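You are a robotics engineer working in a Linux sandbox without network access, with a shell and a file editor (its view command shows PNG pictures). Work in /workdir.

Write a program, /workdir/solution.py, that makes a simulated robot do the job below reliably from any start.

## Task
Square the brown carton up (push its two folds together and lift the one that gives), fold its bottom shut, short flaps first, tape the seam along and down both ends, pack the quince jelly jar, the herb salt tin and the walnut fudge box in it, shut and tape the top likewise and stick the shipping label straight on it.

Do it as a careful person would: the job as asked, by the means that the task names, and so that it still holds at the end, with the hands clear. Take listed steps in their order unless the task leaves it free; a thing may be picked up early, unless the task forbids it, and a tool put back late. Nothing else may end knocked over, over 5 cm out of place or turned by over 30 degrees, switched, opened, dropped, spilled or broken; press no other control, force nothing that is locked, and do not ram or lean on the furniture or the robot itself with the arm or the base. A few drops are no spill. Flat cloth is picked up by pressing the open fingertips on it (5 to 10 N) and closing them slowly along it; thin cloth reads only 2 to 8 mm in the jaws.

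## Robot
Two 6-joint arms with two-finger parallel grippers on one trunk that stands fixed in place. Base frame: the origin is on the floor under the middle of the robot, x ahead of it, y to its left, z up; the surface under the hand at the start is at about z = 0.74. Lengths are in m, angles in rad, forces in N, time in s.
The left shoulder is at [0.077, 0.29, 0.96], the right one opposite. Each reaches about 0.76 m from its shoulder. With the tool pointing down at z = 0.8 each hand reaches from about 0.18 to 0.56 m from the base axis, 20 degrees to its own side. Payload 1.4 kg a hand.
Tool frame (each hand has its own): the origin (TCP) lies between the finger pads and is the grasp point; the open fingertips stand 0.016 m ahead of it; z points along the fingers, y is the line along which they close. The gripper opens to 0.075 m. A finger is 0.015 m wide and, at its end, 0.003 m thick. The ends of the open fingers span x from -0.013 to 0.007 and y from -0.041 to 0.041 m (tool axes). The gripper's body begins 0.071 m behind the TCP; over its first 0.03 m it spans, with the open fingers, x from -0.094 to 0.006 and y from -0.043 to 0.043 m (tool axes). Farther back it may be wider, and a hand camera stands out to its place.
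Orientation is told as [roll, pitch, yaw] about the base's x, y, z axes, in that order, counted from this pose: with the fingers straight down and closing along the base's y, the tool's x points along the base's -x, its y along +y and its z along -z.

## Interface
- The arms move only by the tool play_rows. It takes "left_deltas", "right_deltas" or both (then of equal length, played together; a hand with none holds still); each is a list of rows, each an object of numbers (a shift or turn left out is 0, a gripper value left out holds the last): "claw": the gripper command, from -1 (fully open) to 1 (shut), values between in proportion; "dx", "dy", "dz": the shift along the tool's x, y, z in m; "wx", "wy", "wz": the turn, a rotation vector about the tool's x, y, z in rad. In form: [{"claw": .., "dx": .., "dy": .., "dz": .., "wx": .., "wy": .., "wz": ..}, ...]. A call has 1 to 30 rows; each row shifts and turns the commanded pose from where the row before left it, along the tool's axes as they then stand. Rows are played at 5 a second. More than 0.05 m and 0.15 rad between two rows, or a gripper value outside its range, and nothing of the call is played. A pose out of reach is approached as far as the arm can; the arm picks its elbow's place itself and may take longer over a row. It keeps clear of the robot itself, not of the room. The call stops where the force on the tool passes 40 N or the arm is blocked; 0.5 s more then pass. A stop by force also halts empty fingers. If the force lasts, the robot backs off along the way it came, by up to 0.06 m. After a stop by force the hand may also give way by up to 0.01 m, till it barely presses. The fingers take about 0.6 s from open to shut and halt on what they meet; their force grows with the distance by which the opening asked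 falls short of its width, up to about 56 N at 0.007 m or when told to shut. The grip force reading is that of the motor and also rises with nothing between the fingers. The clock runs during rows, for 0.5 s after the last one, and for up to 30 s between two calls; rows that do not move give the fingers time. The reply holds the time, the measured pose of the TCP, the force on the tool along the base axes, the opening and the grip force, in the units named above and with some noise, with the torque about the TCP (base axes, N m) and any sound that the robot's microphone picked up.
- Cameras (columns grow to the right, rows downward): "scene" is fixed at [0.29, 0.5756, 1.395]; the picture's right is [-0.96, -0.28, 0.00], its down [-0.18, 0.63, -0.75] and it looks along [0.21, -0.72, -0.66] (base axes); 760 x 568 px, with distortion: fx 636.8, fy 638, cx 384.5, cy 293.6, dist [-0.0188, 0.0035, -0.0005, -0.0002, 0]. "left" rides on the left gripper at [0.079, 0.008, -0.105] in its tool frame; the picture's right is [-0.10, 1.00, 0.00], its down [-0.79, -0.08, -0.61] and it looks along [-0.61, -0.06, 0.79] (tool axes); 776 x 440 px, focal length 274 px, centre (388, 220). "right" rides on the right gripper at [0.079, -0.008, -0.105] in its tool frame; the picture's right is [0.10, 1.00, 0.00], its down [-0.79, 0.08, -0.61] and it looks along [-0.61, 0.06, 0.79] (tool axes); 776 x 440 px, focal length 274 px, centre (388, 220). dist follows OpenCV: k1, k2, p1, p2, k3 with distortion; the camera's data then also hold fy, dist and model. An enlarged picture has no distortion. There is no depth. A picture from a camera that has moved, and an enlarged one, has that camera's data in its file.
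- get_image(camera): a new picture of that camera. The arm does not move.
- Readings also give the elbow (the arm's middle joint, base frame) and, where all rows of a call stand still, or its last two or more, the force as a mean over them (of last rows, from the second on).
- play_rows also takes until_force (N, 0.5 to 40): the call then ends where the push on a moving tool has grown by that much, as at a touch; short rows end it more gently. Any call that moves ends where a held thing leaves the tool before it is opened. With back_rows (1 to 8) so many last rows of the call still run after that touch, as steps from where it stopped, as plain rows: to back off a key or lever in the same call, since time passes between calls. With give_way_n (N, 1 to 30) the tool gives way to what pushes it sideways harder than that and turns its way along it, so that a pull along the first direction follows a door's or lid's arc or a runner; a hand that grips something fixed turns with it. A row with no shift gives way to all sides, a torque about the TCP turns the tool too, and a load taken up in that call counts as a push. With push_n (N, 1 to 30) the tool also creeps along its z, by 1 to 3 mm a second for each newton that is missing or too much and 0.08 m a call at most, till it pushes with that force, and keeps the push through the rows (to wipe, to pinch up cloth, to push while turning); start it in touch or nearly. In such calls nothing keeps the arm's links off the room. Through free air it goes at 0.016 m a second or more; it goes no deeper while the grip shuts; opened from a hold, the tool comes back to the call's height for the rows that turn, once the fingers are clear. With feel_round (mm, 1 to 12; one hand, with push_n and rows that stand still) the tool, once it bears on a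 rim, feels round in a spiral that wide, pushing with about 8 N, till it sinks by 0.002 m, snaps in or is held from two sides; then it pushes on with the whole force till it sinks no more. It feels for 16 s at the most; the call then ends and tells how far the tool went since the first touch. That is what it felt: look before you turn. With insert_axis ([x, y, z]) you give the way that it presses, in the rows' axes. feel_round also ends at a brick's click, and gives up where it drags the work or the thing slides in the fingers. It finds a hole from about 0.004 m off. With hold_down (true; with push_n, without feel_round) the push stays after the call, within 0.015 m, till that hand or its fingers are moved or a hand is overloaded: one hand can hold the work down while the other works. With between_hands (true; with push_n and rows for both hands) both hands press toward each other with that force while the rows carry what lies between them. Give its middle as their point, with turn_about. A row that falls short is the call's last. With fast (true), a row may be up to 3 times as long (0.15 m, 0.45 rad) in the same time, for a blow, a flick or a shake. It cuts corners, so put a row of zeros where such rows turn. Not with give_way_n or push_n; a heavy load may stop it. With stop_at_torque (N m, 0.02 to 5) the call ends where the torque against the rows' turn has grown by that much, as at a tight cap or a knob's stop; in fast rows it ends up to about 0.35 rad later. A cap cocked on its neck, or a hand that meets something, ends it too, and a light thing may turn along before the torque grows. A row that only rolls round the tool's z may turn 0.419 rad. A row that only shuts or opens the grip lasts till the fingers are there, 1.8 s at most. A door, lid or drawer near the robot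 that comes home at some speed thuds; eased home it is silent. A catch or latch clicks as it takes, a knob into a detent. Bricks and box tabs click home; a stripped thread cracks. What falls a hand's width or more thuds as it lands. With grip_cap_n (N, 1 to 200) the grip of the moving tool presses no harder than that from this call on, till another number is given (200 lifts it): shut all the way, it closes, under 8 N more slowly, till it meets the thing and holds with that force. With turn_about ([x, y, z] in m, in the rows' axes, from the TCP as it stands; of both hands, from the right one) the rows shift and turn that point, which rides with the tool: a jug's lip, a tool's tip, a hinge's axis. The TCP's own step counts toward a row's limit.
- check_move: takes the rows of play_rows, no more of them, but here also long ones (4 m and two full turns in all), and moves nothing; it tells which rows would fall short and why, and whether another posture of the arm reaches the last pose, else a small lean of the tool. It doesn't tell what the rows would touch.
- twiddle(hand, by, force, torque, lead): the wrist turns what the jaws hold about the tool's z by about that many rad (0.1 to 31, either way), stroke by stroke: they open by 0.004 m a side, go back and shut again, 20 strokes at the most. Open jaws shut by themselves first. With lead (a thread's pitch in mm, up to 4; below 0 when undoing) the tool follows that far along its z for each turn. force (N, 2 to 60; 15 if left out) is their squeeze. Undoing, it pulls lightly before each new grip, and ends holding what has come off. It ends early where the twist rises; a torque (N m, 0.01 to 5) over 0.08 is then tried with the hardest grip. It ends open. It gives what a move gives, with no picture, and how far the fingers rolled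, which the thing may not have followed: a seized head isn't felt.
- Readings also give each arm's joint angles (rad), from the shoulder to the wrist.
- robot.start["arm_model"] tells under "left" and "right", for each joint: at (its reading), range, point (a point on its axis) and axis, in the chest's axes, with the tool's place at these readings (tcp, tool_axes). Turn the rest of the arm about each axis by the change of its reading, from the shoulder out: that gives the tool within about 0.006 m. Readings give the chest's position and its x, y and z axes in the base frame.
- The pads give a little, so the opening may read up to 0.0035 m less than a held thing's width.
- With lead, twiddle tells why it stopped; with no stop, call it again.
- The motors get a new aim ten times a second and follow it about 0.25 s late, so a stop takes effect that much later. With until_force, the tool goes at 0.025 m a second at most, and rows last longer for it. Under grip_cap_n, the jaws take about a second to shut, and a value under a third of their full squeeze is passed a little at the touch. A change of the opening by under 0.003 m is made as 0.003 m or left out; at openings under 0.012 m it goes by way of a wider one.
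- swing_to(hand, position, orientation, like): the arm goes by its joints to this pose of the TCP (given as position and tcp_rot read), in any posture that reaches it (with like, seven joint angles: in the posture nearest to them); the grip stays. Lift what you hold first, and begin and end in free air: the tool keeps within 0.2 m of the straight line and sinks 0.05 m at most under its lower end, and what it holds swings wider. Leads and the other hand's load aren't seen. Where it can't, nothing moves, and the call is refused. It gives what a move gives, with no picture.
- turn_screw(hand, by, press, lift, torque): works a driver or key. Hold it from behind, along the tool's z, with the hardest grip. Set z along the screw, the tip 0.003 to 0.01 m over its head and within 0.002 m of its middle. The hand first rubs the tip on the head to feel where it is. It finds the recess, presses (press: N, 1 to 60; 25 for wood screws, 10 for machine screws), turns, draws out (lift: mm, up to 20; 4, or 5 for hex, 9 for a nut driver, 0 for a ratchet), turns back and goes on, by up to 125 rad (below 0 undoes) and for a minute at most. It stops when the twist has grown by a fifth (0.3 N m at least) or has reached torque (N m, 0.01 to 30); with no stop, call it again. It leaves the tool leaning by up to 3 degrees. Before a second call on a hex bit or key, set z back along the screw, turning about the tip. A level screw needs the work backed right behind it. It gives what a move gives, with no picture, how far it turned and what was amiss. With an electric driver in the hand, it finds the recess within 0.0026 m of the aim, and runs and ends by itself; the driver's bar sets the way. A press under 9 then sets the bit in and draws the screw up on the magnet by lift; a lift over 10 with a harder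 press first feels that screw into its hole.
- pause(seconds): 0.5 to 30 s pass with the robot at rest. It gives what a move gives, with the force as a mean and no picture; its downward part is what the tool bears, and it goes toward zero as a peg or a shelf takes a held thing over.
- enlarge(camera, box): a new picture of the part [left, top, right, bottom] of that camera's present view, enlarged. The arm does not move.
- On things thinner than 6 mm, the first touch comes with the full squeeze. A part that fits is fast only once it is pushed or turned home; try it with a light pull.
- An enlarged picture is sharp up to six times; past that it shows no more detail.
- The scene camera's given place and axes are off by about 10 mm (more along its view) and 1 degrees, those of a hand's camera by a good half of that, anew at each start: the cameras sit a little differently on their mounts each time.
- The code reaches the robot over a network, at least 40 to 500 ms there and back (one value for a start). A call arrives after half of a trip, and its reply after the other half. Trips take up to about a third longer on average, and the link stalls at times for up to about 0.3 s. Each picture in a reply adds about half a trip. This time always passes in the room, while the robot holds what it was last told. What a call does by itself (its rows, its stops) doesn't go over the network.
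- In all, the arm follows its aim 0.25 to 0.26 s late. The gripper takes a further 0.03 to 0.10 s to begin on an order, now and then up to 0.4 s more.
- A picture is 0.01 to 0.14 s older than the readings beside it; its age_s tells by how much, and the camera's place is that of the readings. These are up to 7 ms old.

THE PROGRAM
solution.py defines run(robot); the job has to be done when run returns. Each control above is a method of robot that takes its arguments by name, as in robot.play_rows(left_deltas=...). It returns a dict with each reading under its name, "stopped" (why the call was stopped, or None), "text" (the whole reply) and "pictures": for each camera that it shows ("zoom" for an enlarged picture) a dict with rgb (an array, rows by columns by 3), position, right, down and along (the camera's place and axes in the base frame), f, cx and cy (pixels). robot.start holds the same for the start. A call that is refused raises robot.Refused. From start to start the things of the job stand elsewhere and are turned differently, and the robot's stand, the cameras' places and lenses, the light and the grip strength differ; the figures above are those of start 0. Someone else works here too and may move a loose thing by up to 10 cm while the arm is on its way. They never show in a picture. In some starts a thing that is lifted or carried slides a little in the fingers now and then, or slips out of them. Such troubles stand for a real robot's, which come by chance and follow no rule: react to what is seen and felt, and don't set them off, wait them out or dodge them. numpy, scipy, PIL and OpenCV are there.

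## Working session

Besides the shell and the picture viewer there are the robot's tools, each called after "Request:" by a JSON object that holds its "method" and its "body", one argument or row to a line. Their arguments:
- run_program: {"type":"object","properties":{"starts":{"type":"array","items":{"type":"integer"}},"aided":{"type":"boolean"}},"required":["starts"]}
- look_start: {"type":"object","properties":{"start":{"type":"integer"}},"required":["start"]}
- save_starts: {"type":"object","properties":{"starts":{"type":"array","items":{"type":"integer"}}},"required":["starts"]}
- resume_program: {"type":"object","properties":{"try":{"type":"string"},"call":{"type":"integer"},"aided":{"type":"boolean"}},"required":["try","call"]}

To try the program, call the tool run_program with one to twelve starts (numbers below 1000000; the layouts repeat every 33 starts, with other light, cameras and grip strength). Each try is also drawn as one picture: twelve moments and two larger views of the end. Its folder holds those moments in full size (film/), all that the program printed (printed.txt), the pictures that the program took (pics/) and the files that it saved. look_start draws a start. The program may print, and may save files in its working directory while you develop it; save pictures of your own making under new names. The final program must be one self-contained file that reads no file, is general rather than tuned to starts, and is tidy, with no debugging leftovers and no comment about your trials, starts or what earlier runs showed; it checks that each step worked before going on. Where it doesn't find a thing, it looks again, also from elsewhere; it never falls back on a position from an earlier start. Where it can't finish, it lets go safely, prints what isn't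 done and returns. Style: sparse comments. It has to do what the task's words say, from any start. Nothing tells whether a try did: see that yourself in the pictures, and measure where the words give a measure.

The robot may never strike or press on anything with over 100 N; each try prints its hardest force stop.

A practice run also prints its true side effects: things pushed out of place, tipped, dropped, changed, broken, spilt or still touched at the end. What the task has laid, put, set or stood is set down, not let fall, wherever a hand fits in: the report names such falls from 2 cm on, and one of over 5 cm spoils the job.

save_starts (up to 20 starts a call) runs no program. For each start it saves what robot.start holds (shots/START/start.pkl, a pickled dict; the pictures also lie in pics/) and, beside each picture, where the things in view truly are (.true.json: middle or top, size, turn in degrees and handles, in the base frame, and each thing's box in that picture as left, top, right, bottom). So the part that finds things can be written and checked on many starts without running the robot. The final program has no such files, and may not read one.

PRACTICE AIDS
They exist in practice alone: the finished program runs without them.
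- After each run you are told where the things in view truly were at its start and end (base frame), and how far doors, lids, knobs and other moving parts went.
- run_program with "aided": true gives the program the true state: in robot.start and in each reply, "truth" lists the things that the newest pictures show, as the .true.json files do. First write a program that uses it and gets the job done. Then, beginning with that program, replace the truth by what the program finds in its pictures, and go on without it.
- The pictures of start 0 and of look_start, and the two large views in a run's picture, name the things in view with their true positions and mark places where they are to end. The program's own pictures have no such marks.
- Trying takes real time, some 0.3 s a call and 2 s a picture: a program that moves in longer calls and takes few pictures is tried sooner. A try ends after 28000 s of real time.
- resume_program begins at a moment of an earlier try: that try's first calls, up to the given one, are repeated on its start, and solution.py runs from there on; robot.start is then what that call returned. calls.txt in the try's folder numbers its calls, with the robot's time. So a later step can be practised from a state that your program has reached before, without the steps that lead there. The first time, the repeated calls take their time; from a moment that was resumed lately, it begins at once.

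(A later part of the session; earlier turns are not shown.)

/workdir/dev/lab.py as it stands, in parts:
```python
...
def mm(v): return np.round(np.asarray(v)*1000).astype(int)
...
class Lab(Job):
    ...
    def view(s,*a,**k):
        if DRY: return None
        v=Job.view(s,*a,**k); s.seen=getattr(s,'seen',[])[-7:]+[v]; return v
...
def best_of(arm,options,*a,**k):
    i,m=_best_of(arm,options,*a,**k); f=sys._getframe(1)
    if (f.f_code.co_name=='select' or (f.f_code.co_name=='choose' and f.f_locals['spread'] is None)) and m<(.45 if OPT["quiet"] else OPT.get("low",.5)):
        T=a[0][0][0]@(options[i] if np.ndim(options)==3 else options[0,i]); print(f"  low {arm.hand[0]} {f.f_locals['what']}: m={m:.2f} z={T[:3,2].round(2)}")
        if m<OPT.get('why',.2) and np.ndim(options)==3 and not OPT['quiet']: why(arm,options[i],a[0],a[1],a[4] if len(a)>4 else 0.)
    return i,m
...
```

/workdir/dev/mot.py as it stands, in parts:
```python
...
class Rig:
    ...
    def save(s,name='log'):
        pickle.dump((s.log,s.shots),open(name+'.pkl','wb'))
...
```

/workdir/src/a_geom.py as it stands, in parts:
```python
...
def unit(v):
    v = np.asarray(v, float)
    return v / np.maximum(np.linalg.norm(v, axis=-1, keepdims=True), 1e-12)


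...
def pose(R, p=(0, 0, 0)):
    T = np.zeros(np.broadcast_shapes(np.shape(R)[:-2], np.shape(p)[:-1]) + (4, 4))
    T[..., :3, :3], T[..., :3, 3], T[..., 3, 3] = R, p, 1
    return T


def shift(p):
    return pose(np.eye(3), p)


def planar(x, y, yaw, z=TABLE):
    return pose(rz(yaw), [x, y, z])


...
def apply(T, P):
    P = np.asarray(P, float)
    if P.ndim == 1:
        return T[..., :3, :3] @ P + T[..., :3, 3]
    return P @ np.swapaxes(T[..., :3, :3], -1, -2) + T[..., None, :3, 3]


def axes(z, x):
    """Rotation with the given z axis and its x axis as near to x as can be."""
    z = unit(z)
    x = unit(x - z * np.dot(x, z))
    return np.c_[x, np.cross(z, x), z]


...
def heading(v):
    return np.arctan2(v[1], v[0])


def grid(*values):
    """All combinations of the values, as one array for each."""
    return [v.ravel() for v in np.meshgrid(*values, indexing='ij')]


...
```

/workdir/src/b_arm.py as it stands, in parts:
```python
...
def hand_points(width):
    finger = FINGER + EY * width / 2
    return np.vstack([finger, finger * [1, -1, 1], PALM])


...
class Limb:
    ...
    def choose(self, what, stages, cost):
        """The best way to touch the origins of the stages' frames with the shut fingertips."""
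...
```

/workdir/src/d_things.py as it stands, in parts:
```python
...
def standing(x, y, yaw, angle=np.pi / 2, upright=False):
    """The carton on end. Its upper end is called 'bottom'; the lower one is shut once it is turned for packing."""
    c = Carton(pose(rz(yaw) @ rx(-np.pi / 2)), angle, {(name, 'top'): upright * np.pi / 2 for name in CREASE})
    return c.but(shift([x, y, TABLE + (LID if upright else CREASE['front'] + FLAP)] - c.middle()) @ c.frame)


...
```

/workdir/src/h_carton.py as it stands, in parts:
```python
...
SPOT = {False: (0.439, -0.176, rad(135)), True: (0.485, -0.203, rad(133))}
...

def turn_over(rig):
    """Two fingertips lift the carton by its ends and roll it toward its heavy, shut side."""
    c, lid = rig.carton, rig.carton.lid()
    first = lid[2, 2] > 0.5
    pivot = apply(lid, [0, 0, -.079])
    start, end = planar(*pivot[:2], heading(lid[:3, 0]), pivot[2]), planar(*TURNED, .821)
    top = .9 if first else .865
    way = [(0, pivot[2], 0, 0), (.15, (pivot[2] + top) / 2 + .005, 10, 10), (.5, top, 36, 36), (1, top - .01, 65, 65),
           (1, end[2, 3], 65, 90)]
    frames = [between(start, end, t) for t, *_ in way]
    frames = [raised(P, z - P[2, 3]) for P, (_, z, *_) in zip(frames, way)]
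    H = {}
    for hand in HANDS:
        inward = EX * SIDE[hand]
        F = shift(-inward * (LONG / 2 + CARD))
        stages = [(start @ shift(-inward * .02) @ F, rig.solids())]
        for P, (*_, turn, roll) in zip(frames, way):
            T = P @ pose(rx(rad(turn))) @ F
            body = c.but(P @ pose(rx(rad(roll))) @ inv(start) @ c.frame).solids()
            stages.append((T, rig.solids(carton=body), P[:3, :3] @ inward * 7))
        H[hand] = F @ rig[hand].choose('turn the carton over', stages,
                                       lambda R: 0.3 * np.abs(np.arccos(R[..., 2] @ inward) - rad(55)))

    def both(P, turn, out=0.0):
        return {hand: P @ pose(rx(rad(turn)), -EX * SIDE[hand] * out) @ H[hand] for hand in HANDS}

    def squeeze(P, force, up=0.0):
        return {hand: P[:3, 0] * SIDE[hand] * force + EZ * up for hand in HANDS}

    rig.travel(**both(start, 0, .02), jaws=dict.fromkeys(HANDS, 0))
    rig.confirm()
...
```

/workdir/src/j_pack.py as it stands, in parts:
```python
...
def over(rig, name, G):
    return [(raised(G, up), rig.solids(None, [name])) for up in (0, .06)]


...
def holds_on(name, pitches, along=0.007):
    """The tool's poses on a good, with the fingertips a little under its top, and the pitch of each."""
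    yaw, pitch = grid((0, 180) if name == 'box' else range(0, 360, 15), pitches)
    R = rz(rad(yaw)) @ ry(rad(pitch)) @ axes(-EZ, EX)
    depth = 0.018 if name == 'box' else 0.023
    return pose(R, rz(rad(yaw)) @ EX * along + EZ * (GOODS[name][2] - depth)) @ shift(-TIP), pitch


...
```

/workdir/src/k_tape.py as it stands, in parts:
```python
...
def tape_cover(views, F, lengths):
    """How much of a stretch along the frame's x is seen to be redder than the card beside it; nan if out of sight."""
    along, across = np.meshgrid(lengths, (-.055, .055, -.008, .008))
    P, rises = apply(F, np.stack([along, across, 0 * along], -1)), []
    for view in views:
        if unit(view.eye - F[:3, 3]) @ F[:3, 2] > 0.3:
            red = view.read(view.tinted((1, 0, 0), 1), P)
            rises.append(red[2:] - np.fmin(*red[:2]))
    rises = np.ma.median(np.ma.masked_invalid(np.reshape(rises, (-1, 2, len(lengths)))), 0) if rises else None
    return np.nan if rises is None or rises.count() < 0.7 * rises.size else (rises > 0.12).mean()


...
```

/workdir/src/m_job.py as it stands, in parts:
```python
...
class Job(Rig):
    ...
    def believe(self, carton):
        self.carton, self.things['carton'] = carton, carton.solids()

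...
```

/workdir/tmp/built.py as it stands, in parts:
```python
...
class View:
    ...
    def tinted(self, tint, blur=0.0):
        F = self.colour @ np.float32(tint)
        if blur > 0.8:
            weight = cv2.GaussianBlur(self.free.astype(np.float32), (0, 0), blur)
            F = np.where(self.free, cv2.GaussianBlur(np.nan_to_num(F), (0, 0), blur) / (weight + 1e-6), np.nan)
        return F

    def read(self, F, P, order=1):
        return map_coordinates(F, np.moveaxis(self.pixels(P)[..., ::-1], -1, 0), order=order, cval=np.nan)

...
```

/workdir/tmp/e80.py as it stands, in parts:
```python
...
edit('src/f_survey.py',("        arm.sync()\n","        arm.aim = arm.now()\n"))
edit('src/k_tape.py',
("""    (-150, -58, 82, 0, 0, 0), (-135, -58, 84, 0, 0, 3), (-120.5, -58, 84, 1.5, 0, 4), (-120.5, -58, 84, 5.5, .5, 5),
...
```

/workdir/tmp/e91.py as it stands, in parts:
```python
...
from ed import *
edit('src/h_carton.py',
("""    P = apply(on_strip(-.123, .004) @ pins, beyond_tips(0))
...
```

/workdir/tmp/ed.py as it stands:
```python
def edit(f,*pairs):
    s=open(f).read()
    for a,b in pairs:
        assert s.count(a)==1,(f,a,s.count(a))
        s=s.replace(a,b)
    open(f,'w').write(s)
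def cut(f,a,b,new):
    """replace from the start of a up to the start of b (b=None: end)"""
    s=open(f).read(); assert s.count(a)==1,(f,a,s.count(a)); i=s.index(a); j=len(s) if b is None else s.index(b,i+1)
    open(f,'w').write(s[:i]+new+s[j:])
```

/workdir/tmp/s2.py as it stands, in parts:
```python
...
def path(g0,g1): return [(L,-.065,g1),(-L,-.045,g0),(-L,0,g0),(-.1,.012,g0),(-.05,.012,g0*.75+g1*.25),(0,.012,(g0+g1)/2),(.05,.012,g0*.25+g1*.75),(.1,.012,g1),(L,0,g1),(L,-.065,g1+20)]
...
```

```bash
cd /workdir && python - <<'E'
import sys; sys.path.insert(0,'tmp')
from ed import *
edit('src/h_carton.py',("""    top = .9 if first else .865
    way = [(0, pivot[2], 0, 0), (.15, (pivot[2] + top) / 2 + .005, 10, 10), (.5, top, 36, 36), (1, top - .01, 65, 65),
           (1, end[2, 3], 65, 90)]
""","""    way = [(0, pivot[2], 0, 0), (.15, .875, 10, 10), (.5, .9, 36, 36), (1, .89, 65, 65), (1, end[2, 3], 65, 90)]
"""),("""        H[hand] = F @ rig[hand].choose('turn the carton over', stages,
                                       lambda R: 0.3 * np.abs(np.arccos(R[..., 2] @ inward) - rad(55)))
""","""        H[hand] = F @ rig[hand].choose('turn the carton over', stages, lambda R: off_corner(inward @ R))
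"""),("""def turn_over(rig):
""","""def off_corner(normals):
    \"\"\"A cost for each way, in the tool's axes, to press on a wall: only a pad's corner both grips and lets it swing.\"\"\"
    x, _, z = normals.T
    return 0.3 * np.abs(np.arccos(z) - rad(55)) + 4 * np.maximum(0, np.maximum(x - .75, z - .72))


def turn_over(rig):
"""))
E
cat > tmp/t62.py <<'E'
import sys,os,glob,re; os.environ['DRY']='1'; sys.path.insert(0,'/workdir/dev')
from lab import *
import __main__, lab
__main__.__dict__.update({k:v for k,v in lab.__dict__.items() if not k.startswith('__')})
def load(p):
    g=Lab.__new__(Lab); g.__dict__.update(pickle.load(open(p,'rb'))); return g
rig=load('/workdir/runs/097_start176/mark_s5.pkl'); rig.believe(standing(*SPOT[True],upright=True))
for k in ('jar','tin','label','sheet'): rig.things.pop(k)
def holds2(pitches,alongs,leans):
    yaw,pitch,along,lean=grid((0,180),pitches,alongs,leans)
    R=rz(rad(yaw))@rx(rad(lean))@ry(rad(pitch))@axes(-EZ,EX)
    return pose(R,rz(rad(yaw))@EX*along[:,None]+EZ*(.036-.018))@shift(-TIP)
sets={'now':holds_on('box',range(-45,36,10))[0],'along':holds2(range(-45,46,10),(-.025,0,.025),(0,)),'lean':holds2(range(-45,46,10),(-.025,0,.025),(-10,0,10))}
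for x,y in ((.269,.144),(.25,.1),(.25,.2),(.25,.0),(.23,.1),(.27,.05),(.28,.3)):
    print(x,y)
    for name,H in sets.items():
        out=[]
        for yaw in range(0,180,15):
            G=planar(x,y,rad(yaw)); out.append('%3d/%3d'%tuple(100*max(0,rig[h].best_of(H,over(rig,'box',G),hand_points(OPEN))[1]) for h in HANDS))
        print('  ',name.ljust(6),*out)
L=pickle.load(open('/workdir/dev/layouts.pkl','rb'))
print(sorted((round(l['box'][0,3],3),round(l['box'][1,3],2),round(deg(heading(l['box'][:3,0]))%180)) for l in (L.values() if isinstance(L,dict) else L))[:14])
E
python tmp/t62.py
```

```text
0.269 0.144
   now    100/ 42 100/  0 100/  0 100/ 16 100/100 100/100 100/100 100/100 100/100 100/100 100/ 68 100/ 62
   along  100/ 35 100/  0 100/ 38 100/ 57 100/100 100/100 100/100 100/100 100/100 100/100 100/ 73 100/ 87
   lean   100/ 88 100/ 61 100/ 82 100/ 88 100/100 100/100 100/100 100/100 100/100 100/100 100/ 88 100/ 88
0.25 0.1
   now    100/ 21 100/  0 100/  0 100/ 13 100/100 100/100 100/100 100/100 100/100 100/100 100/100 100/ 78
   along  100/ 48 100/ 14 100/ 43 100/ 72 100/100 100/100 100/100 100/100 100/100 100/100 100/100 100/ 92
   lean   100/ 87 100/ 87 100/ 88 100/ 88 100/100 100/100 100/100 100/100 100/100 100/100 100/100 100/ 92
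0.25 0.2
   now    100/  0 100/  0 100/  0 100/  0 100/ 12 100/100 100/100 100/100 100/100 100/ 85 100/  0 100/  0
   along  100/  0 100/  0 100/  0 100/  0 100/ 65 100/100 100/100 100/100 100/100 100/100 100/  0 100/  0
   lean   100/ 45 100/  0 100/  0 100/  0 100/ 82 100/100 100/100 100/100 100/100 100/100 100/ 87 100/ 52
0.25 0.0
   now    100/100 100/ 84 100/ 62 100/ 72 100/100 100/100 100/100 100/100 100/100  92/100 100/100 100/100
   along  100/100 100/100 100/100 100/100 100/100 100/100 100/100 100/100 100/100 100/100 100/100 100/100
   lean   100/100 100/100 100/100 100/100 100/100 100/100 100/100 100/100 100/100 100/100 100/100 100/100
0.23 0.1
   now    100/ 43 100/  0 100/  0 100/  0 100/ 29 100/ 30  32/ 37  63/  0 100/ 15 100/100 100/100 100/ 71
   along  100/ 61 100/ 28 100/  0 100/  0 100/ 73 100/ 85  37/ 37  94/ 66 100/100 100/100 100/100 100/ 80
   lean   100/ 80 100/ 87 100/ 66 100/ 87 100/ 88 100/ 88  88/ 88  94/ 81 100/100 100/100 100/100 100/ 80
0.27 0.05
   now    100/100 100/100 100/ 85 100/ 99 100/100 100/100 100/100 100/100 100/100 100/100 100/100 100/100
   along  100/100 100/100 100/100 100/100 100/100 100/100 100/100 100/100 100/100 100/100 100/100 100/100
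   lean   100/100 100/100 100/100 100/100 100/100 100/100 100/100 100/100 100/100 100/100 100/100 100/100
0.28 0.3
   now    100/  0 100/  0 100/  0 100/  0 100/  0 100/  0 100/  0 100/  0 100/  0 100/  0 100/  0 100/  0
   along  100/  0 100/  0 100/  0 100/  0 100/ 92 100/100 100/100 100/ 56 100/  0 100/  0 100/  0 100/  0
   lean   100/  0 100/  0 100/  0 100/ 33 100/ 92 100/100 100/100 100/ 68 100/ 48 100/  0 100/  0 100/  0
[(np.float64(0.269), np.float64(0.14), 29), (np.float64(0.278), np.float64(0.2), 121), (np.float64(0.293), np.float64(0.05), 30), (np.float64(0.298), np.float64(0.1), 1), (np.float64(0.309), np.float64(0.15), 83), (np.float64(0.317), np.float64(0.09), 64), (np.float64(0.318), np.float64(0.1), 107), (np.float64(0.319), np.float64(0.13), 90), (np.float64(0.323), np.float64(0.12), 139), (np.float64(0.325), np.float64(-0.05), 148), (np.float64(0.325), np.float64(0.1), 109), (np.float64(0.327), np.float64(0.23), 136), (np.float64(0.327), np.float64(0.25), 59), (np.float64(0.331), np.float64(0.2), 101)]
```

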